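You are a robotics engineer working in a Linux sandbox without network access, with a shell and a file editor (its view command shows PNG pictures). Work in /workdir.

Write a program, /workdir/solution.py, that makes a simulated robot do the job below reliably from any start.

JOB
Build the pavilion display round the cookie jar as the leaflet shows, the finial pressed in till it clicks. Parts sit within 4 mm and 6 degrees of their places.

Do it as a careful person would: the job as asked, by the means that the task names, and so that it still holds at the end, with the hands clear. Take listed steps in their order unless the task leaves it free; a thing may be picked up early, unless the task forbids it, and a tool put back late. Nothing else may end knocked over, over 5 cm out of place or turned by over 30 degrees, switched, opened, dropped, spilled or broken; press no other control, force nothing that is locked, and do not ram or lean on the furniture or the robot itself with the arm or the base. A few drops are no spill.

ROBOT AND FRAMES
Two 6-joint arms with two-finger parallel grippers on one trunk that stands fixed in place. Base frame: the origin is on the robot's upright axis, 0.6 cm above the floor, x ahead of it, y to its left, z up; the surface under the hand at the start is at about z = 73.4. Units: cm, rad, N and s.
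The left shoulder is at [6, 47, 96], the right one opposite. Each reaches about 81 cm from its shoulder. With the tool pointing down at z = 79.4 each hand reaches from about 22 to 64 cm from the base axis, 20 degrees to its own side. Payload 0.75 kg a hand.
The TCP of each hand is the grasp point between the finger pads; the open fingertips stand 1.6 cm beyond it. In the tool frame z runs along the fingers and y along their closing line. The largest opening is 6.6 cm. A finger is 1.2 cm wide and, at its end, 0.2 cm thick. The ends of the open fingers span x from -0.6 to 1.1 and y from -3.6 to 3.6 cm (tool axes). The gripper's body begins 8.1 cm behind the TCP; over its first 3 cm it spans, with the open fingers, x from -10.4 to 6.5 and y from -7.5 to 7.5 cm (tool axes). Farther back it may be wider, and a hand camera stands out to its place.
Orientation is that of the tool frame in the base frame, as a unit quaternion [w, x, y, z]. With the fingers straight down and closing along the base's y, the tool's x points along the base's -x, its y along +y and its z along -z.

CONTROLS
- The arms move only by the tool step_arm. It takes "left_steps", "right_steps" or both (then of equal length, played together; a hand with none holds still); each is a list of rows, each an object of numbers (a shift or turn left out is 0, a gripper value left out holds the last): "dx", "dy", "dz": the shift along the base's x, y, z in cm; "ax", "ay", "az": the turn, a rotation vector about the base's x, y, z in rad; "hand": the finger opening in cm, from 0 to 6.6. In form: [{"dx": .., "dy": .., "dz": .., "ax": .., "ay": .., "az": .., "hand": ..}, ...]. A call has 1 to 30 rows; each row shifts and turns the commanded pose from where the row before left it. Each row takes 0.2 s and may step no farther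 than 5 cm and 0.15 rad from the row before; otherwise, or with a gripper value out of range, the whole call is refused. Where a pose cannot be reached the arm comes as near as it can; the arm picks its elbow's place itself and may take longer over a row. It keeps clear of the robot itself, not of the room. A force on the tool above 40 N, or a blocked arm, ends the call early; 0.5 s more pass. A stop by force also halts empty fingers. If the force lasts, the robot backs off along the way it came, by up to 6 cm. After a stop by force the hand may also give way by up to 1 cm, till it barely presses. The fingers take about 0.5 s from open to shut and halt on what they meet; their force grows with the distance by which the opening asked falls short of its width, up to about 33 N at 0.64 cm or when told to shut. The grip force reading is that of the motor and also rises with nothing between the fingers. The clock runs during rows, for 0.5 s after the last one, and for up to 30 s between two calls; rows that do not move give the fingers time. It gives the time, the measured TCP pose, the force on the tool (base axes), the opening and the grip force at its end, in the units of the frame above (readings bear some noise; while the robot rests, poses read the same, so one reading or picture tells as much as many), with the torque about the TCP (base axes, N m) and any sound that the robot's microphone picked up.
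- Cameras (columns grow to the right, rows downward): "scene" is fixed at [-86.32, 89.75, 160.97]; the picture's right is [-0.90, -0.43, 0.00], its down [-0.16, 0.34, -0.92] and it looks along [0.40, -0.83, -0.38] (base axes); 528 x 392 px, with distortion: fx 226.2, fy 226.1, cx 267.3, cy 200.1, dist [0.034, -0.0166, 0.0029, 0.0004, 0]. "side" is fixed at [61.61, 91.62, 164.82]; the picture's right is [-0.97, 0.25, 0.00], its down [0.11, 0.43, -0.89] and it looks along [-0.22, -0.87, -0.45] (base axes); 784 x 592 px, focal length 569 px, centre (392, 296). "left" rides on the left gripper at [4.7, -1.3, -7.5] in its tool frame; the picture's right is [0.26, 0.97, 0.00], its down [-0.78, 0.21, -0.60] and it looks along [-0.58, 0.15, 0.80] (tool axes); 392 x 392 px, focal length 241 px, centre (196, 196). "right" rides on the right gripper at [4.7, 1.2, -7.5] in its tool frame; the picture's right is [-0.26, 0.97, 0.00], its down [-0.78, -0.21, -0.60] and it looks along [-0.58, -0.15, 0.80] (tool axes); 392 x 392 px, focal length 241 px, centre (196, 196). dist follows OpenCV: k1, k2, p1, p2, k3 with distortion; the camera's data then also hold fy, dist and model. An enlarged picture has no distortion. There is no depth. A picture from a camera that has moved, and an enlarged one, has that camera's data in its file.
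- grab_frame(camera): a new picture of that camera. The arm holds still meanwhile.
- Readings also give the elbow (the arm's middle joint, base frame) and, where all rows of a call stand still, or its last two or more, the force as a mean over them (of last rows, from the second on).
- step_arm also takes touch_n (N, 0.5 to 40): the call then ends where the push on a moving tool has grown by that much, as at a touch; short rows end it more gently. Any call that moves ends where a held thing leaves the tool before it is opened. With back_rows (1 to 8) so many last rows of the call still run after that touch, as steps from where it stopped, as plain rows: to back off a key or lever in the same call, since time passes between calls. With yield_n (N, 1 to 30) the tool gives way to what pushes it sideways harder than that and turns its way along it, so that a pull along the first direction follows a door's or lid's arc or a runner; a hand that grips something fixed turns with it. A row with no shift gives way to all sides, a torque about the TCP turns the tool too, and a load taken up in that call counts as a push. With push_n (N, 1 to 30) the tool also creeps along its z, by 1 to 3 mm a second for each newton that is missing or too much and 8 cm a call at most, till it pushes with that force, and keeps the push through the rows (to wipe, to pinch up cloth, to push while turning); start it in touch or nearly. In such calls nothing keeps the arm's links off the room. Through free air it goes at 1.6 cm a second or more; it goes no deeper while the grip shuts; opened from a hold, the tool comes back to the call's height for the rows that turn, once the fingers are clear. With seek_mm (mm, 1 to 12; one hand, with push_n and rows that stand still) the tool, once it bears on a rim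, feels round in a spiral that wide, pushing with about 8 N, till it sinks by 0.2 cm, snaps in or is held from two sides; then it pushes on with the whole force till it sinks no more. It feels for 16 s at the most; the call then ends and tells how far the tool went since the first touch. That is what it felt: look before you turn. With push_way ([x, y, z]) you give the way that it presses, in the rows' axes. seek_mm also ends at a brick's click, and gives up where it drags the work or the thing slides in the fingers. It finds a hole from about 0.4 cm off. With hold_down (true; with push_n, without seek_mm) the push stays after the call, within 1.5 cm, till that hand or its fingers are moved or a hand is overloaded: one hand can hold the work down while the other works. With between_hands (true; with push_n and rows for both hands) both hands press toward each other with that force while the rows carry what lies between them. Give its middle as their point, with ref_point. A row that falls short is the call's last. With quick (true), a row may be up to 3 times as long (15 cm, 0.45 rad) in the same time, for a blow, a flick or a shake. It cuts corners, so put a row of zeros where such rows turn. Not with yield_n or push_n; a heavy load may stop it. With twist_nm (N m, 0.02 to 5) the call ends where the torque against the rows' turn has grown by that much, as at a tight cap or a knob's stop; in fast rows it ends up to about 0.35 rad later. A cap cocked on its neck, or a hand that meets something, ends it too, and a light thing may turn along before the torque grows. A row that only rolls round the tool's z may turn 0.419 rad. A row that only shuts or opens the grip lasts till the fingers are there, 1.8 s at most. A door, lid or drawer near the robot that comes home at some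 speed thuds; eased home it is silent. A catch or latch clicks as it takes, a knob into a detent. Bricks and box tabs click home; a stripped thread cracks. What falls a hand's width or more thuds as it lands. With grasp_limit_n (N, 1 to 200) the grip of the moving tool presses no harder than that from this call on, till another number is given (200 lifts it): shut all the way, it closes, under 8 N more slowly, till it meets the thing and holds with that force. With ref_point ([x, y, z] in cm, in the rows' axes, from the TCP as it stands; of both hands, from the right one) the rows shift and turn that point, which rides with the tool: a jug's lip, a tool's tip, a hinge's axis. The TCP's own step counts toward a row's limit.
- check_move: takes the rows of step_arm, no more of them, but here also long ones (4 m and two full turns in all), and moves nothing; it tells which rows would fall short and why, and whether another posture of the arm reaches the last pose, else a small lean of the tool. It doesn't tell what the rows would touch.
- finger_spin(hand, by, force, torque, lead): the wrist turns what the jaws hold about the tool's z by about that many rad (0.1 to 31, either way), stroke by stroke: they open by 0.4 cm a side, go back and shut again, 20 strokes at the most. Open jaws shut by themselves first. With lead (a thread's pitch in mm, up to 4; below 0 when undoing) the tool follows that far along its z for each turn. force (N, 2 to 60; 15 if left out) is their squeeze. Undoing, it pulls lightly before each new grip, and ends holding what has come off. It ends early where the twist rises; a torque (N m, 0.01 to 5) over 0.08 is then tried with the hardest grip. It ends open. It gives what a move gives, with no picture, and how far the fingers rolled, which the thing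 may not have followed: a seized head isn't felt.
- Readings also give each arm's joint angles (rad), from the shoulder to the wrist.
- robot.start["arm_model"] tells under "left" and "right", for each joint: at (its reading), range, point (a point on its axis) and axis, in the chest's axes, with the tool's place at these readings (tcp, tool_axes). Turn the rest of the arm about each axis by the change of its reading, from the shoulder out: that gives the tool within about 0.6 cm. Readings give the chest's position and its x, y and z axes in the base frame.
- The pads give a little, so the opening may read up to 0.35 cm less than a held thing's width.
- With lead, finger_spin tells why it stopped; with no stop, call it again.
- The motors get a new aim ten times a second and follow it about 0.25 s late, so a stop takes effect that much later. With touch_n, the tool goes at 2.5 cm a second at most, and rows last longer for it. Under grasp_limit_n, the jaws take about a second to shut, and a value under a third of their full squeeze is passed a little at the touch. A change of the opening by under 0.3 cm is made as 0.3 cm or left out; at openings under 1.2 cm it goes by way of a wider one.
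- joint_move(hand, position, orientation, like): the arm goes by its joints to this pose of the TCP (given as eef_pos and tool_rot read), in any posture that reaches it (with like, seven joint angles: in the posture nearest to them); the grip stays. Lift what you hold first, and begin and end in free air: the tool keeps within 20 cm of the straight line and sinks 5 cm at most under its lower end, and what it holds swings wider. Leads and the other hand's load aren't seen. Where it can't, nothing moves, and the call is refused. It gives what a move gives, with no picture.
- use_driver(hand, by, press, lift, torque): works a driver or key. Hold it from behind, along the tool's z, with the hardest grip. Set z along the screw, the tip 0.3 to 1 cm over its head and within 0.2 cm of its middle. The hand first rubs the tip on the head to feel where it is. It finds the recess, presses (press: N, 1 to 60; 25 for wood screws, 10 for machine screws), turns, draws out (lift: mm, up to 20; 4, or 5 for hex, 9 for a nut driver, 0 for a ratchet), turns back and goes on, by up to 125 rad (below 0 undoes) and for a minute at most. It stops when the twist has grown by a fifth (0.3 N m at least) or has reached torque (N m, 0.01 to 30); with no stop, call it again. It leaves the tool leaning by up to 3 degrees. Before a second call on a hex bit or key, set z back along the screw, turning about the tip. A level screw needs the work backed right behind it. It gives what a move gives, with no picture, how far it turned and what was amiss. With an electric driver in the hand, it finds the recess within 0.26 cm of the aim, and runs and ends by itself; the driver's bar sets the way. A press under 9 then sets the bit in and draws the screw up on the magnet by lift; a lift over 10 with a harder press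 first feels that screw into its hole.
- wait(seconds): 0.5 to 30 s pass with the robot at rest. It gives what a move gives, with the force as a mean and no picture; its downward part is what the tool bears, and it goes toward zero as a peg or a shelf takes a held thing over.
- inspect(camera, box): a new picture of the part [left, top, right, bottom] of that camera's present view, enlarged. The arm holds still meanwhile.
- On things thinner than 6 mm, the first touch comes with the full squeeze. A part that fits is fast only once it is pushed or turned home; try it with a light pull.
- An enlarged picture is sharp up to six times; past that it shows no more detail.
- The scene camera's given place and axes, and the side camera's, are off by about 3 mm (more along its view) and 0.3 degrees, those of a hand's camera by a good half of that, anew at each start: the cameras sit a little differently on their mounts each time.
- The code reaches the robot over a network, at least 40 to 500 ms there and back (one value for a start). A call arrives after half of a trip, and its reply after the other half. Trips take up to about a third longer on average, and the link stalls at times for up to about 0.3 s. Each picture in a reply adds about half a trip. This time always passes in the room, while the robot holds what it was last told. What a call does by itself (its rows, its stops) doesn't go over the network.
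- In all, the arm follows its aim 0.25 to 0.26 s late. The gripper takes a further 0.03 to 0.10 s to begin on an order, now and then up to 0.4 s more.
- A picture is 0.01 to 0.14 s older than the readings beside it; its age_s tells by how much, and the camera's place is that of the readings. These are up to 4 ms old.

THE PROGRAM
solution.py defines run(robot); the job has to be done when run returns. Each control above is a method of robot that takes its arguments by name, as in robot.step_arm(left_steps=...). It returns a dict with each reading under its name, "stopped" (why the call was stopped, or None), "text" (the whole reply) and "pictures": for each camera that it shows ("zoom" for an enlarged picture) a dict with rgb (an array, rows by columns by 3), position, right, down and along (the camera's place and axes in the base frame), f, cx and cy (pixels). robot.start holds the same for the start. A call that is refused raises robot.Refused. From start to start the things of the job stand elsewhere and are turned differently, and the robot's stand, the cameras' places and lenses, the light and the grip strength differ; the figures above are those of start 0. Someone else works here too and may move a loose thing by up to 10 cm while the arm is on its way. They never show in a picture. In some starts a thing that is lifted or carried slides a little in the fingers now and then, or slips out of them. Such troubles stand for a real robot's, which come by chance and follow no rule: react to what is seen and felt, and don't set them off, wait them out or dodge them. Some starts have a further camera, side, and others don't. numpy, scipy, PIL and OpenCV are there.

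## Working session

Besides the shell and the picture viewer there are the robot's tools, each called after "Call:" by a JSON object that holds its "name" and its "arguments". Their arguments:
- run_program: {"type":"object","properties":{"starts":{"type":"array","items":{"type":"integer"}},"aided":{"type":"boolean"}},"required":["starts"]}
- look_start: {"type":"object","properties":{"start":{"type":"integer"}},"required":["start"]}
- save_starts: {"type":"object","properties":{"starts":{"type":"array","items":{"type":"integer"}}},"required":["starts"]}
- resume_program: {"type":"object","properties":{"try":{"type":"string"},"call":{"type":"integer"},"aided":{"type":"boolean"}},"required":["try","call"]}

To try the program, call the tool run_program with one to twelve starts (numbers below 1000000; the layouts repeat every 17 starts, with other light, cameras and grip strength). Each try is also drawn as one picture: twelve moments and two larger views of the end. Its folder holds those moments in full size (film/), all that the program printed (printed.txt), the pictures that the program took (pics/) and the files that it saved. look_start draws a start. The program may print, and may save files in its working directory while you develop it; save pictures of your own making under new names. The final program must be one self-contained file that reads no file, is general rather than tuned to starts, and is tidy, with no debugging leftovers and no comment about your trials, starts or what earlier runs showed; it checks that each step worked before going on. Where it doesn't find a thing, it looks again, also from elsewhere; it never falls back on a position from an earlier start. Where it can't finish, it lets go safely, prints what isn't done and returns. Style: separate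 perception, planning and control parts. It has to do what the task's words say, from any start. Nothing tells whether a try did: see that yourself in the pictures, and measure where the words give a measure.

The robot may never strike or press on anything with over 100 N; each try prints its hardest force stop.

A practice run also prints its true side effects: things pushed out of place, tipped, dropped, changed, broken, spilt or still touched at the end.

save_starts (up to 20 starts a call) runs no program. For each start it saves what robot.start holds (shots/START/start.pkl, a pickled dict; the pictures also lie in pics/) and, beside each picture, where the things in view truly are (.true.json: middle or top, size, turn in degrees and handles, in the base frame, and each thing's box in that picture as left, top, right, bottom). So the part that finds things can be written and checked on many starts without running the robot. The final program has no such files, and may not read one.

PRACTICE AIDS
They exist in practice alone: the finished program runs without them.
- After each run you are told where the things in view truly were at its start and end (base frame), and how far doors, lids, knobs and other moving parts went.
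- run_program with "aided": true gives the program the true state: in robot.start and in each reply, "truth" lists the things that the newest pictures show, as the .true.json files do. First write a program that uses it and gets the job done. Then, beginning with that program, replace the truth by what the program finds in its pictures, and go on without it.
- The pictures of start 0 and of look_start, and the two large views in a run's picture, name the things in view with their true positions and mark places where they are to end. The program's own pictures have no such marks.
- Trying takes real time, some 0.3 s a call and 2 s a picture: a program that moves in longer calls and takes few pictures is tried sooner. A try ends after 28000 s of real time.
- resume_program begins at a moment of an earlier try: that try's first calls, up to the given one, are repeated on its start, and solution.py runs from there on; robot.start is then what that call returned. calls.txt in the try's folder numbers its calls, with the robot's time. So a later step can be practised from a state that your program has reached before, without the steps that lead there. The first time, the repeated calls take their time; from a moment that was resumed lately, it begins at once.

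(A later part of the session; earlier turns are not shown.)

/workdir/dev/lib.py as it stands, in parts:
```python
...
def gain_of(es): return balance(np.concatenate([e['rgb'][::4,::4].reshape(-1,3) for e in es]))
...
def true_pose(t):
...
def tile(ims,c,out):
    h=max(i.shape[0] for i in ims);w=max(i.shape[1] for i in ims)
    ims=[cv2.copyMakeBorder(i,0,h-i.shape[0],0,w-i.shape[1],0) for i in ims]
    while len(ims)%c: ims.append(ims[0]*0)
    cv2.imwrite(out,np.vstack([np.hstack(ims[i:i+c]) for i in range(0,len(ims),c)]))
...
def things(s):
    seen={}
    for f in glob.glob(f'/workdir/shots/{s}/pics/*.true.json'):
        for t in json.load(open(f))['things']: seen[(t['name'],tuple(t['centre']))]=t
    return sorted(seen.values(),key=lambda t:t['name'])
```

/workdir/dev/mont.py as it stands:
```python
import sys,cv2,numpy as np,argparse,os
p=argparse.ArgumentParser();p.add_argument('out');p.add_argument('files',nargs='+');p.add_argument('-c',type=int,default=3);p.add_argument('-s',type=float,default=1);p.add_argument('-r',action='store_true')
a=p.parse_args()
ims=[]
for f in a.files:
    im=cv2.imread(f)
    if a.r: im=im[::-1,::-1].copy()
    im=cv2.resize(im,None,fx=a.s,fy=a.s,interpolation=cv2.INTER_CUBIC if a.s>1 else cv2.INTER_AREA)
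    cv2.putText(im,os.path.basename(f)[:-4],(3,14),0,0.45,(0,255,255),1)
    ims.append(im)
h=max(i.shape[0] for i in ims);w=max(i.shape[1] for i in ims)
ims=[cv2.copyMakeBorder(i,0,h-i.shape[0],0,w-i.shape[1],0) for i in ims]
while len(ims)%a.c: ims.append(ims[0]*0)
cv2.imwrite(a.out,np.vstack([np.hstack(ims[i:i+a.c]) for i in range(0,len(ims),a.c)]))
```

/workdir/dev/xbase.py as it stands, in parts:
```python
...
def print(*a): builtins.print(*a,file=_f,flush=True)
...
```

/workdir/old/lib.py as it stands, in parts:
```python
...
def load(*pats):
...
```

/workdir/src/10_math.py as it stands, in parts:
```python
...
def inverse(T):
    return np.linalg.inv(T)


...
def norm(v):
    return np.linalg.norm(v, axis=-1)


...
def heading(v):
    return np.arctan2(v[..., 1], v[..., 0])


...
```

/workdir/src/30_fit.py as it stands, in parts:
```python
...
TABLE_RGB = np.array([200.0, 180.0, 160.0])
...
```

Call:
{"name": "run_program", "arguments": {"starts": [4,13,7,17,19,22,28,29,31,33], "aided": true}}

```text
start 4: the program ran to its end; ended at 67 s after 140 calls; force stops 0; side effects: none; picture: runs/012_start4/film.png
truly, at the start (base frame, cm): pavilion plinth middle [50.0, -39.9, 75.0], turned -6.0 degrees; post middle [33.4, 12.1, 82.2], turned -105.0 degrees; post middle [32.2, 7.8, 82.2], turned -105.0 degrees; post middle [31.0, 3.5, 82.2], turned -105.0 degrees; post middle [29.9, -0.9, 82.2], turned -105.0 degrees; cookie jar middle [39.3, -23.2, 76.5], turned -134.0 degrees; long beam middle [52.8, 8.5, 74.4], turned -29.0 degrees; long beam middle [63.7, -17.0, 74.4], turned 106.0 degrees; short beam middle [50.4, -15.1, 74.4], turned 87.0 degrees; short beam middle [39.5, 12.0, 74.4], turned -94.0 degrees; wide roof middle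 [39.0, -68.2, 76.3], turned 86.0 degrees; steep roof middle [28.7, -46.2, 78.2], turned -83.0 degrees; finial middle [27.1, -32.4, 74.4], turned -62.0 degrees; post holder middle [31.0, 3.5, 74.8], turned -105.0 degrees
truly, at the end (base frame, cm): pavilion plinth middle [50.0, -39.9, 75.0], turned -6.0 degrees; post middle [33.4, 12.1, 82.2], turned -105.0 degrees; post middle [32.2, 7.8, 82.2], turned -105.0 degrees; post middle [31.0, 3.5, 82.2], turned -105.0 degrees; post middle [29.9, -0.9, 82.2], turned -105.0 degrees; cookie jar middle [39.3, -23.2, 76.5], turned -134.0 degrees; long beam middle [52.8, 8.5, 74.4], turned -29.0 degrees; long beam middle [63.7, -17.0, 74.4], turned 106.0 degrees; short beam middle [50.4, -15.1, 74.4], turned 87.0 degrees; short beam middle [39.5, 12.0, 74.4], turned -94.0 degrees; wide roof middle [39.0, -68.2, 76.3], turned 86.0 degrees; steep roof middle [28.7, -46.2, 78.2], turned -83.0 degrees; finial middle [27.1, -32.4, 74.4], turned -62.0 degrees

start 13: the program ran to its end; ended at 131 s after 140 calls; force stops 0; side effects: none; picture: runs/012_start13/film.png
truly, at the start (base frame, cm): pavilion plinth middle [35.4, -21.1, 76.1], turned 83.0 degrees; post middle [33.9, 13.9, 83.2], turned -77.0 degrees; post middle [34.9, 9.5, 83.2], turned -77.0 degrees; post middle [36.0, 5.2, 83.2], turned -77.0 degrees; post middle [37.0, 0.8, 83.2], turned -77.0 degrees; cookie jar middle [52.3, -35.4, 77.5], turned -141.0 degrees; long beam middle [49.6, -20.8, 75.5], turned -83.0 degrees; long beam middle [61.2, -3.6, 75.5], turned -103.0 degrees; short beam middle [45.8, 21.8, 75.5], turned -27.0 degrees; short beam middle [51.4, 5.7, 75.5], turned -95.0 degrees; wide roof middle [44.4, -56.3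, 77.4], turned -99.0 degrees; steep roof middle [26.5, -59.1, 79.2], turned 162.0 degrees; post holder middle [36.0, 5.2, 75.9], turned -77.0 degrees; pavilion leaflet middle [70.5, -49.4, 87.9], turned -91.0 degrees
truly, at the end (base frame, cm): pavilion plinth middle [35.4, -21.1, 76.1], turned 83.0 degrees; post middle [33.9, 13.9, 83.2], turned -77.0 degrees; post middle [34.9, 9.5, 83.2], turned -77.0 degrees; post middle [36.0, 5.2, 83.2], turned -77.0 degrees; post middle [37.0, 0.8, 83.2], turned -77.0 degrees; cookie jar middle [52.3, -35.4, 77.5], turned -141.0 degrees; long beam middle [49.6, -20.8, 75.5], turned -83.0 degrees; long beam middle [61.2, -3.6, 75.5], turned -103.0 degrees; short beam middle [45.8, 21.8, 75.5], turned -27.0 degrees; short beam middle [51.4, 5.7, 75.5], turned -95.0 degrees; wide roof middle [44.4, -56.3, 77.4], turned -99.0 degrees; steep roof middle [26.5, -59.1, 79.2], turned 162.0 degrees

start 7: the program ran to its end; ended at 68 s after 140 calls; force stops 0; side effects: none; picture: runs/012_start7/film.png
truly, at the start (base frame, cm): pavilion plinth middle [46.1, -2.7, 75.8], turned -178.0 degrees; post middle [27.3, 29.2, 82.9], turned -68.0 degrees; post middle [29.0, 25.0, 82.9], turned -68.0 degrees; post middle [30.6, 20.8, 82.9], turned -68.0 degrees; post middle [32.3, 16.6, 82.9], turned -68.0 degrees; cookie jar middle [37.9, -45.5, 77.2], turned 88.0 degrees; long beam middle [38.9, 26.2, 75.2], turned 93.0 degrees; long beam middle [45.6, 22.5, 75.2], turned -81.0 degrees; short beam middle [62.7, 9.9, 75.2], turned 65.0 degrees; short beam middle [65.1, 25.9, 75.2], turned 38.0 degrees; wide roof middle [55.0, -46.9, 77.1], turned 105.0 degrees; steep roof middle [44.3, -26.1, 78.9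], turned 162.0 degrees; finial middle [41.4, 32.8, 75.2], turned -55.0 degrees; post holder middle [30.6, 20.8, 75.6], turned -68.0 degrees
truly, at the end (base frame, cm): pavilion plinth middle [46.1, -2.7, 75.8], turned -178.0 degrees; post middle [27.3, 29.2, 82.9], turned -68.0 degrees; post middle [29.0, 25.0, 82.9], turned -68.0 degrees; post middle [30.6, 20.8, 82.9], turned -68.0 degrees; post middle [32.3, 16.6, 82.9], turned -68.0 degrees; cookie jar middle [37.9, -45.5, 77.2], turned 88.0 degrees; long beam middle [38.9, 26.2, 75.2], turned 93.0 degrees; long beam middle [45.6, 22.5, 75.2], turned -81.0 degrees; short beam middle [62.7, 9.9, 75.2], turned 65.0 degrees; short beam middle [65.1, 25.9, 75.2], turned 38.0 degrees; wide roof middle [55.0, -46.9, 77.1], turned 105.0 degrees; steep roof middle [44.3, -26.1, 78.9], turned 162.0 degrees; finial middle [41.4, 32.8, 75.2], turned -55.0 degrees; post holder middle [30.6, 20.8, 75.6], turned -68.0 degrees

start 17: the program ran to its end; ended at 60 s after 140 calls; force stops 0; side effects: none; picture: runs/012_start17/film.png
truly, at the start (base frame, cm): pavilion plinth middle [15.3, -65.6, 76.2], turned 131.0 degrees; post middle [33.5, -16.8, 83.4], turned -134.0 degrees; post middle [30.4, -20.0, 83.4], turned -134.0 degrees; post middle [27.2, -23.3, 83.4], turned -134.0 degrees; post middle [24.1, -26.5, 83.4], turned -134.0 degrees; long beam middle [27.9, -48.1, 75.6], turned -170.0 degrees; long beam middle [45.4, -39.1, 75.6], turned 23.0 degrees; short beam middle [39.8, -61.8, 75.6], turned 82.0 degrees; wide roof middle [-7.1, -83.7, 77.5], turned 65.0 degrees; steep roof middle [-16.4, -73.0, 80.6], turned 162.0 degrees; finial middle [46.2, -35.3, 75.6], turned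 -170.0 degrees; post holder middle [27.2, -23.3, 76.0], turned -134.0 degrees
truly, at the end (base frame, cm): pavilion plinth middle [15.3, -65.6, 76.2], turned 131.0 degrees; post middle [33.5, -16.8, 83.4], turned -134.0 degrees; post middle [30.4, -20.0, 83.4], turned -134.0 degrees; post middle [27.2, -23.3, 83.4], turned -134.0 degrees; post middle [24.1, -26.5, 83.4], turned -134.0 degrees; long beam middle [27.9, -48.1, 75.6], turned -170.0 degrees; long beam middle [45.4, -39.1, 75.6], turned 23.0 degrees; short beam middle [39.8, -61.8, 75.6], turned 82.0 degrees; wide roof middle [-7.1, -83.7, 77.5], turned 65.0 degrees; steep roof middle [-16.4, -73.0, 80.6], turned 162.0 degrees; finial middle [46.2, -35.3, 75.6], turned -170.0 degrees; post holder middle [27.2, -23.3, 76.0], turned -134.0 degrees

start 19: the program ran to its end; ended at 85 s after 140 calls; force stops 0; side effects: none; picture: runs/012_start19/film.png
truly, at the start (base frame, cm): pavilion plinth middle [65.4, -13.4, 75.4], turned 103.0 degrees; post middle [31.8, 22.7, 82.5], turned -85.0 degrees; post middle [32.2, 18.2, 82.5], turned -85.0 degrees; post middle [32.6, 13.7, 82.5], turned -85.0 degrees; post middle [33.0, 9.3, 82.5], turned -85.0 degrees; cookie jar middle [46.2, -35.4, 76.8], turned -149.0 degrees; long beam middle [49.3, -4.8, 74.8], turned 107.0 degrees; long beam middle [45.0, 16.4, 74.8], turned 141.0 degrees; short beam middle [67.9, 11.8, 74.8], turned -153.0 degrees; short beam middle [34.8, -12.8, 74.8], turned 45.0 degrees; wide roof middle [47.1, -53.4, 76.7], turned -171.0 degrees; steep roof middle [47.5, -20.6, 78.5], turned 82.0 degrees; finial middle [34.5, -28.2, 74.8], turned 166.0 degrees; post holder middle [32.6, 13.7, 75.2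], turned -85.0 degrees
truly, at the end (base frame, cm): pavilion plinth middle [65.4, -13.4, 75.4], turned 103.0 degrees; post middle [31.8, 22.7, 82.5], turned -85.0 degrees; post middle [32.2, 18.2, 82.5], turned -85.0 degrees; post middle [32.6, 13.7, 82.5], turned -85.0 degrees; post middle [33.0, 9.3, 82.5], turned -85.0 degrees; cookie jar middle [46.2, -35.4, 76.8], turned -149.0 degrees; long beam middle [49.3, -4.8, 74.8], turned 107.0 degrees; long beam middle [45.0, 16.4, 74.8], turned 141.0 degrees; short beam middle [67.9, 11.8, 74.8], turned -153.0 degrees; short beam middle [34.8, -12.8, 74.8], turned 45.0 degrees; wide roof middle [47.1, -53.4, 76.7], turned -171.0 degrees; steep roof middle [47.5, -20.6, 78.5], turned 82.0 degrees; finial middle [34.5, -28.2, 74.8], turned 166.0 degrees

start 22: the program ran to its end; ended at 99 s after 140 calls; force stops 0; side effects: none; picture: runs/012_start22/film.png
truly, at the start (base frame, cm): pavilion plinth middle [67.3, -22.0, 75.6], turned 122.0 degrees; post middle [32.9, 5.0, 82.8], turned -55.0 degrees; post middle [35.5, 1.4, 82.8], turned -55.0 degrees; post middle [38.0, -2.3, 82.8], turned -55.0 degrees; post middle [40.6, -6.0, 82.8], turned -55.0 degrees; cookie jar middle [82.7, -17.4, 77.1], turned -116.0 degrees; long beam middle [46.9, 6.8, 75.0], turned 137.0 degrees; long beam middle [80.0, 0.8, 75.0], turned 105.0 degrees; short beam middle [59.8, 4.6, 75.0], turned 143.0 degrees; short beam middle [53.7, 20.8, 75.0], turned 118.0 degrees; wide roof middle [86.0, -39.5, 76.9], turned 128.0 degrees; steep roof middle [75.3, -53.8, 78.8], turned -136.0 degrees; finial middle [53.6, -30.0, 75.0], turned -178.0 degrees; post holder middle [38.0, -2.3, 75.4], turned -55.0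 degrees
truly, at the end (base frame, cm): pavilion plinth middle [67.3, -22.0, 75.6], turned 122.0 degrees; post middle [32.9, 5.0, 82.8], turned -55.0 degrees; post middle [35.5, 1.4, 82.8], turned -55.0 degrees; post middle [38.0, -2.3, 82.8], turned -55.0 degrees; post middle [40.6, -6.0, 82.8], turned -55.0 degrees; cookie jar middle [82.7, -17.4, 77.1], turned -116.0 degrees; long beam middle [46.9, 6.8, 75.0], turned 137.0 degrees; long beam middle [80.0, 0.8, 75.0], turned 105.0 degrees; short beam middle [59.8, 4.6, 75.0], turned 143.0 degrees; short beam middle [53.7, 20.8, 75.0], turned 118.0 degrees; wide roof middle [86.0, -39.5, 76.9], turned 128.0 degrees; steep roof middle [75.3, -53.8, 78.8], turned -136.0 degrees

start 28: the program ran to its end; ended at 99 s after 140 calls; force stops 0; side effects: none; picture: runs/012_start28/film.png
truly, at the start (base frame, cm): pavilion plinth middle [40.9, -27.7, 75.8], turned 179.0 degrees; post middle [31.7, 5.0, 82.9], turned -92.0 degrees; post middle [31.5, 0.5, 82.9], turned -92.0 degrees; post middle [31.4, -4.0, 82.9], turned -92.0 degrees; post middle [31.2, -8.5, 82.9], turned -92.0 degrees; cookie jar middle [30.2, -43.4, 77.2], turned -53.0 degrees; long beam middle [68.0, -31.4, 75.2], turned 22.0 degrees; long beam middle [45.5, 8.3, 75.2], turned -92.0 degrees; short beam middle [26.9, -25.5, 75.2], turned 83.0 degrees; short beam middle [60.1, -13.2, 75.2], turned 141.0 degrees; wide roof middle [49.1, -64.8, 77.1], turned 96.0 degrees; steep roof middle [26.4, -67.9, 78.9], turned -135.0 degrees; finial middle [54.6, 12.9, 75.2], turned -159.0 degrees; post holder middle [31.4, -4.0, 75.6], turned -92.0 degrees; pavilion leaflet middle [76.4, -62.8, 87.6], turned -87.0 degrees
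truly, at the end (base frame, cm): pavilion plinth middle [40.9, -27.7, 75.8], turned 179.0 degrees; post middle [31.7, 5.0, 82.9], turned -92.0 degrees; post middle [31.5, 0.5, 82.9], turned -92.0 degrees; post middle [31.4, -4.0, 82.9], turned -92.0 degrees; post middle [31.2, -8.5, 82.9], turned -92.0 degrees; cookie jar middle [30.2, -43.4, 77.2], turned -53.0 degrees; long beam middle [68.0, -31.4, 75.2], turned 22.0 degrees; long beam middle [45.5, 8.3, 75.2], turned -92.0 degrees; short beam middle [26.9, -25.5, 75.2], turned 83.0 degrees; short beam middle [60.1, -13.2, 75.2], turned 141.0 degrees; wide roof middle [49.1, -64.8, 77.1], turned 96.0 degrees; steep roof middle [26.4, -67.9, 78.9], turned -135.0 degrees; finial middle [54.6, 12.9, 75.2], turned -159.0 degrees

start 29: the program ran to its end; ended at 91 s after 140 calls; force stops 0; side effects: none; picture: runs/012_start29/film.png
truly, at the start (base frame, cm): pavilion plinth middle [39.4, -12.2, 75.0], turned 2.0 degrees; post middle [39.2, 22.6, 82.2], turned -94.0 degrees; post middle [38.9, 18.1, 82.2], turned -94.0 degrees; post middle [38.6, 13.6, 82.2], turned -94.0 degrees; post middle [38.3, 9.1, 82.2], turned -94.0 degrees; cookie jar middle [36.9, -29.3, 76.5], turned -33.0 degrees; long beam middle [55.6, 11.7, 74.4], turned 67.0 degrees; long beam middle [55.1, 27.7, 74.4], turned -159.0 degrees; short beam middle [70.7, 16.4, 74.4], turned 148.0 degrees; short beam middle [58.7, -7.3, 74.4], turned 137.0 degrees; wide roof middle [53.8, -39.0, 76.3], turned 85.0 degrees; steep roof middle [35.9, -49.4, 78.2], turned 18.0 degrees; finial middle [59.4, -16.8, 74.4], turned 110.0 degrees; post holder middle [38.6, 13.6, 74.8], turned -94.0 degrees; pavilion leaflet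 middle [79.1, -43.7, 86.9], turned -81.0 degrees
truly, at the end (base frame, cm): pavilion plinth middle [39.4, -12.2, 75.0], turned 2.0 degrees; post middle [39.2, 22.6, 82.2], turned -94.0 degrees; post middle [38.9, 18.1, 82.2], turned -94.0 degrees; post middle [38.6, 13.6, 82.2], turned -94.0 degrees; post middle [38.3, 9.1, 82.2], turned -94.0 degrees; cookie jar middle [36.9, -29.3, 76.5], turned -33.0 degrees; long beam middle [55.6, 11.7, 74.4], turned 67.0 degrees; long beam middle [55.1, 27.7, 74.4], turned -159.0 degrees; short beam middle [70.7, 16.4, 74.4], turned 148.0 degrees; short beam middle [58.7, -7.3, 74.4], turned 137.0 degrees; wide roof middle [53.8, -39.0, 76.3], turned 85.0 degrees; steep roof middle [35.9, -49.4, 78.2], turned 18.0 degrees

start 31: the program ran to its end; ended at 70 s after 140 calls; force stops 0; side effects: none; picture: runs/012_start31/film.png
truly, at the start (base frame, cm): pavilion plinth middle [54.1, -0.3, 74.6], turned -102.0 degrees; post middle [28.6, 29.5, 81.7], turned -76.0 degrees; post middle [29.7, 25.1, 81.7], turned -76.0 degrees; post middle [30.8, 20.7, 81.7], turned -76.0 degrees; post middle [31.9, 16.4, 81.7], turned -76.0 degrees; cookie jar middle [55.9, -19.1, 76.0], turned 123.0 degrees; long beam middle [37.0, -0.5, 74.0], turned 103.0 degrees; long beam middle [47.8, 33.4, 74.0], turned 114.0 degrees; short beam middle [46.0, 20.6, 74.0], turned 102.0 degrees; short beam middle [71.3, 21.7, 74.0], turned -120.0 degrees; wide roof middle [67.4, -33.5, 75.9], turned -78.0 degrees; steep roof middle [45.1, -32.4, 77.7], turned -19.0 degrees; finial middle [35.1, -15.9, 74.0], turned -26.0 degrees; post holder middle [30.8, 20.7, 74.4], turned -76.0 degrees
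truly, at the end (base frame, cm): pavilion plinth middle [54.1, -0.3, 74.6], turned -102.0 degrees; post middle [28.6, 29.5, 81.7], turned -76.0 degrees; post middle [29.7, 25.1, 81.7], turned -76.0 degrees; post middle [30.8, 20.7, 81.7], turned -76.0 degrees; post middle [31.9, 16.4, 81.7], turned -76.0 degrees; cookie jar middle [55.9, -19.1, 76.0], turned 123.0 degrees; long beam middle [37.0, -0.5, 74.0], turned 103.0 degrees; long beam middle [47.8, 33.4, 74.0], turned 114.0 degrees; short beam middle [46.0, 20.6, 74.0], turned 102.0 degrees; short beam middle [71.3, 21.7, 74.0], turned -120.0 degrees; wide roof middle [67.4, -33.5, 75.9], turned -78.0 degrees; steep roof middle [45.1, -32.4, 77.7], turned -19.0 degrees; finial middle [35.1, -15.9, 74.0], turned -26.0 degrees; post holder middle [30.8, 20.7, 74.4], turned -76.0 degrees

start 33: the program ran to its end; ended at 79 s after 140 calls; force stops 0; side effects: none; picture: runs/012_start33/film.png
truly, at the start (base frame, cm): pavilion plinth middle [44.0, -13.3, 76.0], turned 4.0 degrees; post middle [33.2, 25.9, 83.2], turned -82.0 degrees; post middle [33.9, 21.4, 83.2], turned -82.0 degrees; post middle [34.5, 17.0, 83.2], turned -82.0 degrees; post middle [35.2, 12.5, 83.2], turned -82.0 degrees; cookie jar middle [61.6, -14.0, 77.5], turned -99.0 degrees; long beam middle [59.2, 13.1, 75.4], turned 166.0 degrees; long beam middle [44.9, 30.9, 75.4], turned 135.0 degrees; short beam middle [56.2, 29.2, 75.4], turned -57.0 degrees; short beam middle [54.5, 3.9, 75.4], turned 23.0 degrees; wide roof middle [60.1, -40.9, 77.3], turned 108.0 degrees; steep roof middle [40.7, -39.4, 79.2], turned -103.0 degrees; finial middle [38.6, 16.5, 75.4], turned -87.0 degrees; post holder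 middle [34.5, 17.0, 75.8], turned -82.0 degrees
truly, at the end (base frame, cm): pavilion plinth middle [44.0, -13.3, 76.0], turned 4.0 degrees; post middle [33.2, 25.9, 83.2], turned -82.0 degrees; post middle [33.9, 21.4, 83.2], turned -82.0 degrees; post middle [34.5, 17.0, 83.2], turned -82.0 degrees; post middle [35.2, 12.5, 83.2], turned -82.0 degrees; cookie jar middle [61.6, -14.0, 77.5], turned -99.0 degrees; long beam middle [59.2, 13.1, 75.4], turned 166.0 degrees; long beam middle [44.9, 30.9, 75.4], turned 135.0 degrees; short beam middle [56.2, 29.2, 75.4], turned -57.0 degrees; short beam middle [54.5, 3.9, 75.4], turned 23.0 degrees; wide roof middle [60.1, -40.9, 77.3], turned 108.0 degrees; steep roof middle [40.7, -39.4, 79.2], turned -103.0 degrees; finial middle [38.6, 16.5, 75.4], turned -87.0 degrees
```

```bash
cd /workdir && python - <<'EOF'
import pickle,numpy as np
for s in (4,17,22):
    d=pickle.load(open(f'runs/012_start{s}/log.pkl','rb'))['start']
    print(s,{k:v for k,v in d.items() if k not in('pictures','truth','arm_model','text') and 'force' not in k and 'torque' not in k})
    print({h:d['arm_model'][h]['point'][:2] for h in('left','right')},d['arm_model']['right']['range'],{k:v['position'] for k,v in d['pictures'].items()})
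EOF
ls runs/012_start17/pics | head -8; python dev/mont.py pics/m.png runs/012_start{17,22}/pics/000_s*.png -c 2 -s 1.3
```

```text
4 {'stopped': None, 'time_s': 0.0, 'left_eef_pos': [28.64, 4.71, 104.59], 'left_tool_rot': [-0.003, 0.0, 1.0, 0.007], 'left_width': 6.6, 'left_joint angles': [1.079, 0.457, 0.0, 0.969, 0.002, 1.731, 1.079], 'left_elbow': [14.81, 30.61, 120.3], 'right_eef_pos': [32.17, -35.55, 106.13], 'right_tool_rot': [-0.004, -0.001, 1.0, -0.002], 'right_width': 6.6, 'right_joint angles': [0.412, -0.237, 0.0, 1.822, 0.0, 1.566, 0.41], 'right_elbow': [4.9, -47.51, 126.58], 'chest position': [-0.0, 0.01, 96.01], 'chest axes': [[1.0, 0.0, 0.0], [0.0, 1.0, 0.0], [0.0, 0.0, 1.0]]}
{'left': [[6.0, 47.0, -4.81], [6.0, 47.0, 0.0]], 'right': [[6.0, -47.0, -4.8], [6.0, -47.0, 0.0]]} [[-3.05433, 3.05433], [-1.81514, 1.22173], [0.0, 0.0], [0.03491, 3.10669], [-3.05433, 3.05433], [-1.8326, 2.19911], [-3.05433, 3.05433]] {'scene': array([-197.86,  183.93,  225.44]), 'right': array([ 27.53, -34.23, 113.73]), 'left': array([ 24.06,   3.35, 112.09]), 'side': array([-25.37, 145.13, 211.94])}
17 {'stopped': None, 'time_s': 0.0, 'left_eef_pos': [18.85, 47.06, 91.45], 'left_tool_rot': [0.097, -0.003, 0.995, -0.001], 'left_width': 6.59, 'left_joint angles': [-0.003, -0.901, 0.0, 2.751, 0.002, 1.1, 0.002], 'left_elbow': [-13.8, 47.02, 119.32], 'right_eef_pos': [18.81, -46.93, 91.37], 'right_tool_rot': [0.092, 0.0, 0.996, 0.001], 'right_width': 6.59, 'right_joint angles': [-0.002, -0.892, 0.0, 2.749, 0.002, 1.101, -0.003], 'right_elbow': [-13.62, -46.91, 119.51], 'chest position': [-0.24, 3.32, 95.94], 'chest axes': [[1.0, 0.0001, 0.0029], [0.0, 0.9993, -0.0379], [-0.0029, 0.0379, 0.9993]]}
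{'left': [[6.24, 43.89, -3.1], [6.26, 43.71, 1.7]], 'right': [[6.23, -50.04, -6.66], [6.25, -50.23, -1.86]]} [[-3.05433, 3.05433], [-1.81514, 1.22173], [0.0, 0.0], [0.03491, 3.10669], [-3.05433, 3.05433], [-1.8326, 2.19911], [-3.05433, 3.05433]] {'scene': array([ 59.41,  93.1 , 151.14]), 'right': array([ 12.8 , -45.64,  97.96]), 'left': array([12.86, 45.8 , 97.89]), 'side': array([153.59, 158.1 , 215.94])}
22 {'stopped': None, 'time_s': 0.0, 'left_eef_pos': [34.27, 9.06, 101.79], 'left_tool_rot': [-0.004, 0.001, 1.0, 0.007], 'left_width': 6.6, 'left_joint angles': [0.93, 0.419, 0.0, 1.127, 0.0, 1.613, 0.929], 'left_elbow': [16.51, 32.81, 121.0], 'right_eef_pos': [36.55, -20.29, 101.8], 'right_tool_rot': [-0.004, -0.001, 1.0, -0.004], 'right_width': 6.6, 'right_joint angles': [0.717, 0.171, 0.0, 1.494, 0.0, 1.489, 0.716], 'right_elbow': [14.29, -39.81, 124.59], 'chest position': [-0.02, -0.01, 96.0], 'chest axes': [[1.0, -0.0001, 0.0], [0.0001, 1.0, 0.0], [0.0, 0.0, 1.0]]}
{'left': [[6.0, 47.0, -4.8], [6.0, 47.0, 0.0]], 'right': [[6.0, -47.0, -4.81], [6.0, -47.0, 0.0]]} [[-3.05433, 3.05433], [-1.81514, 1.22173], [0.0, 0.0], [0.03491, 3.10669], [-3.05433, 3.05433], [-1.8326, 2.19911], [-3.05433, 3.05433]] {'scene': array([ 230.69, -640.51,  198.88]), 'right': array([ 31.95, -18.95, 109.36]), 'left': array([ 29.7 ,   7.73, 109.25]), 'side': array([-218.68,   64.22,  203.79])}
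000_left.json
000_left.png
000_right.json
000_right.png
000_scene.json
000_scene.png
000_side.json
000_side.png
```

View /workdir/pics/m.png

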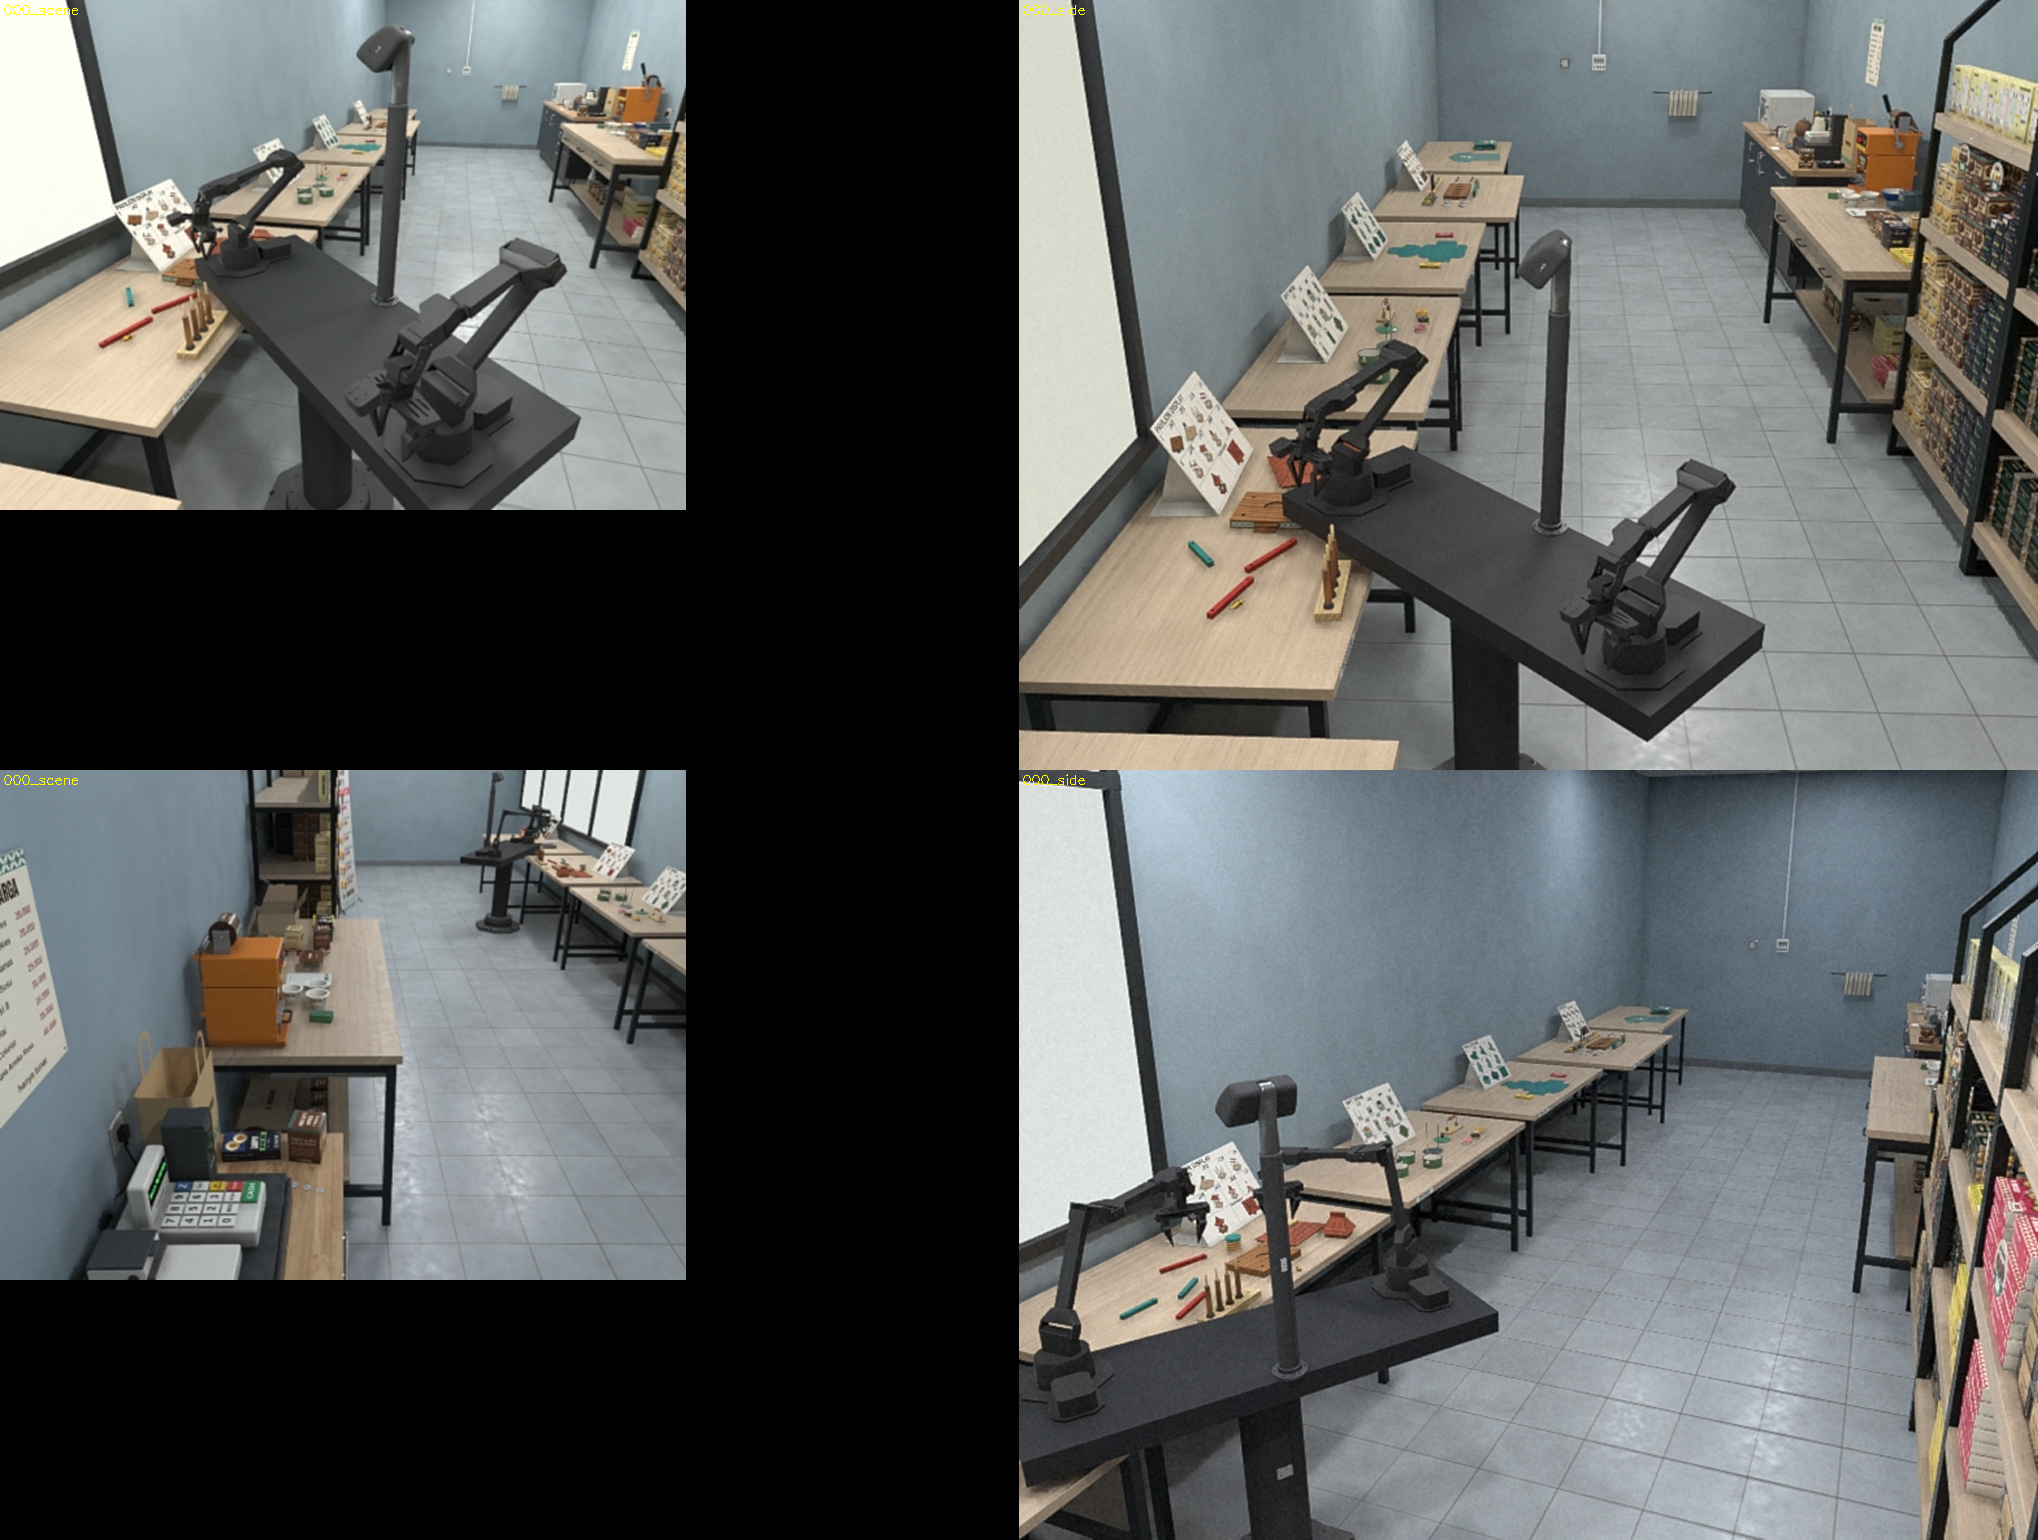

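Call:
{"name": "save_starts", "arguments": {"starts": [17,18,20,21,22,23,24,25,26,27,30,32,34,35,36,37,38,39,40,41]}}

```text
shots/17: start.pkl, pics/000_scene.true.json, pics/000_right.true.json, pics/000_left.true.json, pics/000_side.true.json
shots/18: start.pkl, pics/000_scene.true.json, pics/000_right.true.json, pics/000_left.true.json, pics/000_side.true.json
shots/20: start.pkl, pics/000_scene.true.json, pics/000_right.true.json, pics/000_left.true.json, pics/000_side.true.json
shots/21: start.pkl, pics/000_scene.true.json, pics/000_right.true.json, pics/000_left.true.json, pics/000_side.true.json
shots/22: start.pkl, pics/000_scene.true.json, pics/000_right.true.json, pics/000_left.true.json, pics/000_side.true.json
shots/23: start.pkl, pics/000_scene.true.json, pics/000_right.true.json, pics/000_left.true.json, pics/000_side.true.json
shots/24: start.pkl, pics/000_scene.true.json, pics/000_right.true.json, pics/000_left.true.json, pics/000_side.true.json
shots/25: start.pkl, pics/000_scene.true.json, pics/000_right.true.json, pics/000_left.true.json, pics/000_side.true.json
shots/26: start.pkl, pics/000_scene.true.json, pics/000_right.true.json, pics/000_left.true.json, pics/000_side.true.json
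shots/27: start.pkl, pics/000_scene.true.json, pics/000_right.true.json, pics/000_left.true.json, pics/000_side.true.json
shots/30: start.pkl, pics/000_scene.true.json, pics/000_right.true.json, pics/000_left.true.json, pics/000_side.true.json
shots/32: start.pkl, pics/000_scene.true.json, pics/000_right.true.json, pics/000_left.true.json, pics/000_side.true.json
shots/34: start.pkl, pics/000_scene.true.json, pics/000_right.true.json, pics/000_left.true.json, pics/000_side.true.json
shots/35: start.pkl, pics/000_scene.true.json, pics/000_right.true.json, pics/000_left.true.json, pics/000_side.true.json
shots/36: start.pkl, pics/000_scene.true.json, pics/000_right.true.json, pics/000_left.true.json, pics/000_side.true.json
shots/37: start.pkl, pics/000_scene.true.json, pics/000_right.true.json, pics/000_left.true.json, pics/000_side.true.json
shots/38: start.pkl, pics/000_scene.true.json, pics/000_right.true.json, pics/000_left.true.json, pics/000_side.true.json
shots/39: start.pkl, pics/000_scene.true.json, pics/000_right.true.json, pics/000_left.true.json, pics/000_side.true.json
shots/40: start.pkl, pics/000_scene.true.json, pics/000_right.true.json, pics/000_left.true.json, pics/000_side.true.json
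shots/41: start.pkl, pics/000_scene.true.json, pics/000_right.true.json, pics/000_left.true.json, pics/000_side.true.json
```

Call:
{"name": "save_starts", "arguments": {"starts": [42,43,44,45,46,47,48,49,50,51,52,53,54,55,56,57,58,59,60,61]}}

```text
shots/42: start.pkl, pics/000_scene.true.json, pics/000_right.true.json, pics/000_left.true.json, pics/000_side.true.json
shots/43: start.pkl, pics/000_scene.true.json, pics/000_right.true.json, pics/000_left.true.json, pics/000_side.true.json
shots/44: start.pkl, pics/000_scene.true.json, pics/000_right.true.json, pics/000_left.true.json, pics/000_side.true.json
shots/45: start.pkl, pics/000_scene.true.json, pics/000_right.true.json, pics/000_left.true.json, pics/000_side.true.json
shots/46: start.pkl, pics/000_scene.true.json, pics/000_right.true.json, pics/000_left.true.json, pics/000_side.true.json
shots/47: start.pkl, pics/000_scene.true.json, pics/000_right.true.json, pics/000_left.true.json, pics/000_side.true.json
shots/48: start.pkl, pics/000_scene.true.json, pics/000_right.true.json, pics/000_left.true.json, pics/000_side.true.json
shots/49: start.pkl, pics/000_scene.true.json, pics/000_right.true.json, pics/000_left.true.json, pics/000_side.true.json
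shots/50: start.pkl, pics/000_scene.true.json, pics/000_right.true.json, pics/000_left.true.json, pics/000_side.true.json
shots/51: start.pkl, pics/000_scene.true.json, pics/000_right.true.json, pics/000_left.true.json, pics/000_side.true.json
shots/52: start.pkl, pics/000_scene.true.json, pics/000_right.true.json, pics/000_left.true.json, pics/000_side.true.json
shots/53: start.pkl, pics/000_scene.true.json, pics/000_right.true.json, pics/000_left.true.json, pics/000_side.true.json
shots/54: start.pkl, pics/000_scene.true.json, pics/000_right.true.json, pics/000_left.true.json, pics/000_side.true.json
shots/55: start.pkl, pics/000_scene.true.json, pics/000_right.true.json, pics/000_left.true.json, pics/000_side.true.json
shots/56: start.pkl, pics/000_scene.true.json, pics/000_right.true.json, pics/000_left.true.json, pics/000_side.true.json
shots/57: start.pkl, pics/000_scene.true.json, pics/000_right.true.json, pics/000_left.true.json, pics/000_side.true.json
shots/58: start.pkl, pics/000_scene.true.json, pics/000_right.true.json, pics/000_left.true.json, pics/000_side.true.json
shots/59: start.pkl, pics/000_scene.true.json, pics/000_right.true.json, pics/000_left.true.json, pics/000_side.true.json
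shots/60: start.pkl, pics/000_scene.true.json, pics/000_right.true.json, pics/000_left.true.json, pics/000_side.true.json
shots/61: start.pkl, pics/000_scene.true.json, pics/000_right.true.json, pics/000_left.true.json, pics/000_side.true.json
```

```bash
cd /workdir/dev && cat > stands.py <<'EOF'
from lib import *
S=sorted(map(int,os.listdir('../shots')),key=lambda s:(s%17,s));o={}
for s in S:
    f=lambda s:[true_pose(t) for t in things(s) if 'plinth' in t['name']]
    if not f(s): o.setdefault(s%17,[]).append(f'{s}:?');continue
    T=f(s%17)[0]@inverse(f(s)[0]);a=np.degrees(heading(T[:3,0]))
    o.setdefault(s%17,[]).append(f'{s}'+(f':[{T[0,3]:.0f},{T[1,3]:.0f},{a:.0f}deg]' if abs(a)>.5 or norm(T[:2,3])>.5 else ''))
for k,v in o.items(): print(k,*v)
EOF
python stands.py
```

```text
0 0 17:[-5,0,45deg] 34:[-4,1,44deg] 51:[-5,0,45deg]
1 1 18:[0,15,0deg] 35 52
2 2 36 53
3 3 20 37 54
4 4 21 38 55
5 5 22:[13,43,-45deg] 39 56:[13,43,-45deg]
6 6 23 40 57
7 7 24:[-1,10,0deg] 41:[-1,10,0deg] 58:[-1,10,0deg]
8 8 25 42 59
9 9 26 43 60
10 10 27 44 61
11 11 45
12 12 46
13 13 30 47
14 14 48
15 15 32 49
16 16 50
```

Call:
{"name": "save_starts", "arguments": {"starts": [170000,170001,170002,170003,170004,170005,170006,170007,170008,170009,170010,170011,170012,170013,170014,170015,170016,850000,850005,850001]}}

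```text
shots/170000: start.pkl, pics/000_scene.true.json, pics/000_right.true.json, pics/000_left.true.json, pics/000_side.true.json
shots/170001: start.pkl, pics/000_scene.true.json, pics/000_right.true.json, pics/000_left.true.json, pics/000_side.true.json
shots/170002: start.pkl, pics/000_scene.true.json, pics/000_right.true.json, pics/000_left.true.json, pics/000_side.true.json
shots/170003: start.pkl, pics/000_scene.true.json, pics/000_right.true.json, pics/000_left.true.json, pics/000_side.true.json
shots/170004: start.pkl, pics/000_scene.true.json, pics/000_right.true.json, pics/000_left.true.json, pics/000_side.true.json
shots/170005: start.pkl, pics/000_scene.true.json, pics/000_right.true.json, pics/000_left.true.json, pics/000_side.true.json
shots/170006: start.pkl, pics/000_scene.true.json, pics/000_right.true.json, pics/000_left.true.json, pics/000_side.true.json
shots/170007: start.pkl, pics/000_scene.true.json, pics/000_right.true.json, pics/000_left.true.json, pics/000_side.true.json
shots/170008: start.pkl, pics/000_scene.true.json, pics/000_right.true.json, pics/000_left.true.json, pics/000_side.true.json
shots/170009: start.pkl, pics/000_scene.true.json, pics/000_right.true.json, pics/000_left.true.json, pics/000_side.true.json
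shots/170010: start.pkl, pics/000_scene.true.json, pics/000_right.true.json, pics/000_left.true.json, pics/000_side.true.json
shots/170011: start.pkl, pics/000_scene.true.json, pics/000_right.true.json, pics/000_left.true.json, pics/000_side.true.json
shots/170012: start.pkl, pics/000_scene.true.json, pics/000_right.true.json, pics/000_left.true.json, pics/000_side.true.json
shots/170013: start.pkl, pics/000_scene.true.json, pics/000_right.true.json, pics/000_left.true.json, pics/000_side.true.json
shots/170014: start.pkl, pics/000_scene.true.json, pics/000_right.true.json, pics/000_left.true.json, pics/000_side.true.json
shots/170015: start.pkl, pics/000_scene.true.json, pics/000_right.true.json, pics/000_left.true.json, pics/000_side.true.json
shots/170016: start.pkl, pics/000_scene.true.json, pics/000_right.true.json, pics/000_left.true.json, pics/000_side.true.json
shots/850000: start.pkl, pics/000_scene.true.json, pics/000_right.true.json, pics/000_left.true.json, pics/000_side.true.json
shots/850005: start.pkl, pics/000_scene.true.json, pics/000_right.true.json, pics/000_left.true.json, pics/000_side.true.json
shots/850001: start.pkl, pics/000_scene.true.json, pics/000_right.true.json, pics/000_left.true.json, pics/000_side.true.json
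```

```bash
cd /workdir/dev && python stands.py
```

```text
0 0 17:[-5,0,45deg] 34:[-4,1,44deg] 51:[-5,0,45deg] 170000 850000:[-5,0,45deg]
1 1 18:[0,15,0deg] 35 52 170001:[0,15,0deg] 850001
2 2 36 53 170002
3 3 20 37 54 170003
4 4 21 38 55 170004
5 5 22:[13,43,-45deg] 39 56:[13,43,-45deg] 170005:[13,43,-45deg] 850005:[13,43,-45deg]
6 6 23 40 57 170006
7 7 24:[-1,10,0deg] 41:[-1,10,0deg] 58:[-1,10,0deg] 170007:[-1,10,0deg]
8 8 25 42 59 170008
9 9 26 43 60 170009
10 10 27 44 61 170010
11 11 45 170011
12 12 46 170012
13 13 30 47 170013
14 14 48 170014
15 15 32 49 170015
16 16 50 170016
```

```bash
cd /workdir/dev
cat > t10.py <<'EOF'
from lib import *
ims=[]
for f in sorted(glob.glob('../runs/012_*/log.pkl')):
    D=pickle.load(open(f,'rb'));L=D['log'];g=gain_of(L[:2])
    lf=[t for e in L for t in e['truth'] if 'leaflet' in t['name']]
    print(f[8:20],lf and (lf[0]['centre'],lf[0]['yaw']),[ (TABLE_RGB/gain_of([e]))[1].round() for e in L],g)
    ims.append((L[2]['rgb']*g).clip(0,255).astype(np.uint8)[...,::-1])
tile(ims,5,'../pics/m.png')
D=pickle.load(open('../runs/012_start33/log.pkl','rb'));tile([e['rgb'][...,::-1] for e in D['log']],4,'../pics/m2.png')
EOF
python t10.py | sed 's/np.float64//g'
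```

```text
012_start13/ ([70.5, -49.4, 87.9], -91.0) [(150.0), (153.0), (203.0), (226.0), (166.0), (152.0), (161.0), (150.0), (170.0), (160.0), (160.0), (174.0)] [1.176 1.184 1.25 ]
012_start17/ [] [(184.0), (159.0), (205.0), (213.0), (158.0), (170.0), (160.0), (198.0), (191.0), (194.0), (183.0), (196.0)] [1.042 1.053 1.096]
012_start19/ ([78.0, -50.9, 87.2], -88.0) [(177.0), (182.0), (235.0), (201.0), (194.0), (179.0), (178.0), (184.0), (180.0), (187.0), (178.0), (197.0)] [1.015 1.006 1.   ]
012_start22/ [] [(162.0), (164.0), (167.0), (183.0), (171.0), (208.0), (189.0), (166.0), (161.0), (167.0), (159.0), (170.0)] [1.227 1.104 0.982]
012_start28/ ([76.4, -62.8, 87.6], -87.0) [(201.0), (185.0), (167.0), (182.0), (171.0), (204.0), (201.0), (162.0), (194.0), (195.0), (180.0), (186.0)] [0.962 0.938 0.97 ]
012_start29/ ([79.1, -43.7, 86.9], -81.0) [(210.0), (210.0), (228.0), (254.0), (212.0), (217.0), (220.0), (177.0), (195.0), (193.0), (187.0), (189.0)] [0.855 0.857 0.894]
012_start31/ [] [(174.0), (167.0), (155.0), (175.0), (159.0), (184.0), (186.0), (175.0), (160.0), (194.0), (156.0), (171.0)] [1.015 1.059 1.119]
012_start33/ ([86.2, -28.8, 87.9], -84.0) [(151.0), (139.0), (145.0), (137.0), (146.0), (137.0), (143.0), (153.0), (141.0), (150.0), (144.0), (157.0)] [1.266 1.25  1.311]
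012_start4/l ([74.0, -55.8, 86.9], -94.0) [(123.0), (114.0), (163.0), (132.0), (126.0), (124.0), (135.0), (140.0), (143.0), (160.0), (149.0), (174.0)] [1.46  1.513 1.649]
012_start7/l ([79.3, -27.8, 87.7], -90.0) [(152.0), (149.0), (140.0), (192.0), (154.0), (154.0), (165.0), (147.0), (146.0), (143.0), (143.0), (150.0)] [1.136 1.2   1.28 ]
```

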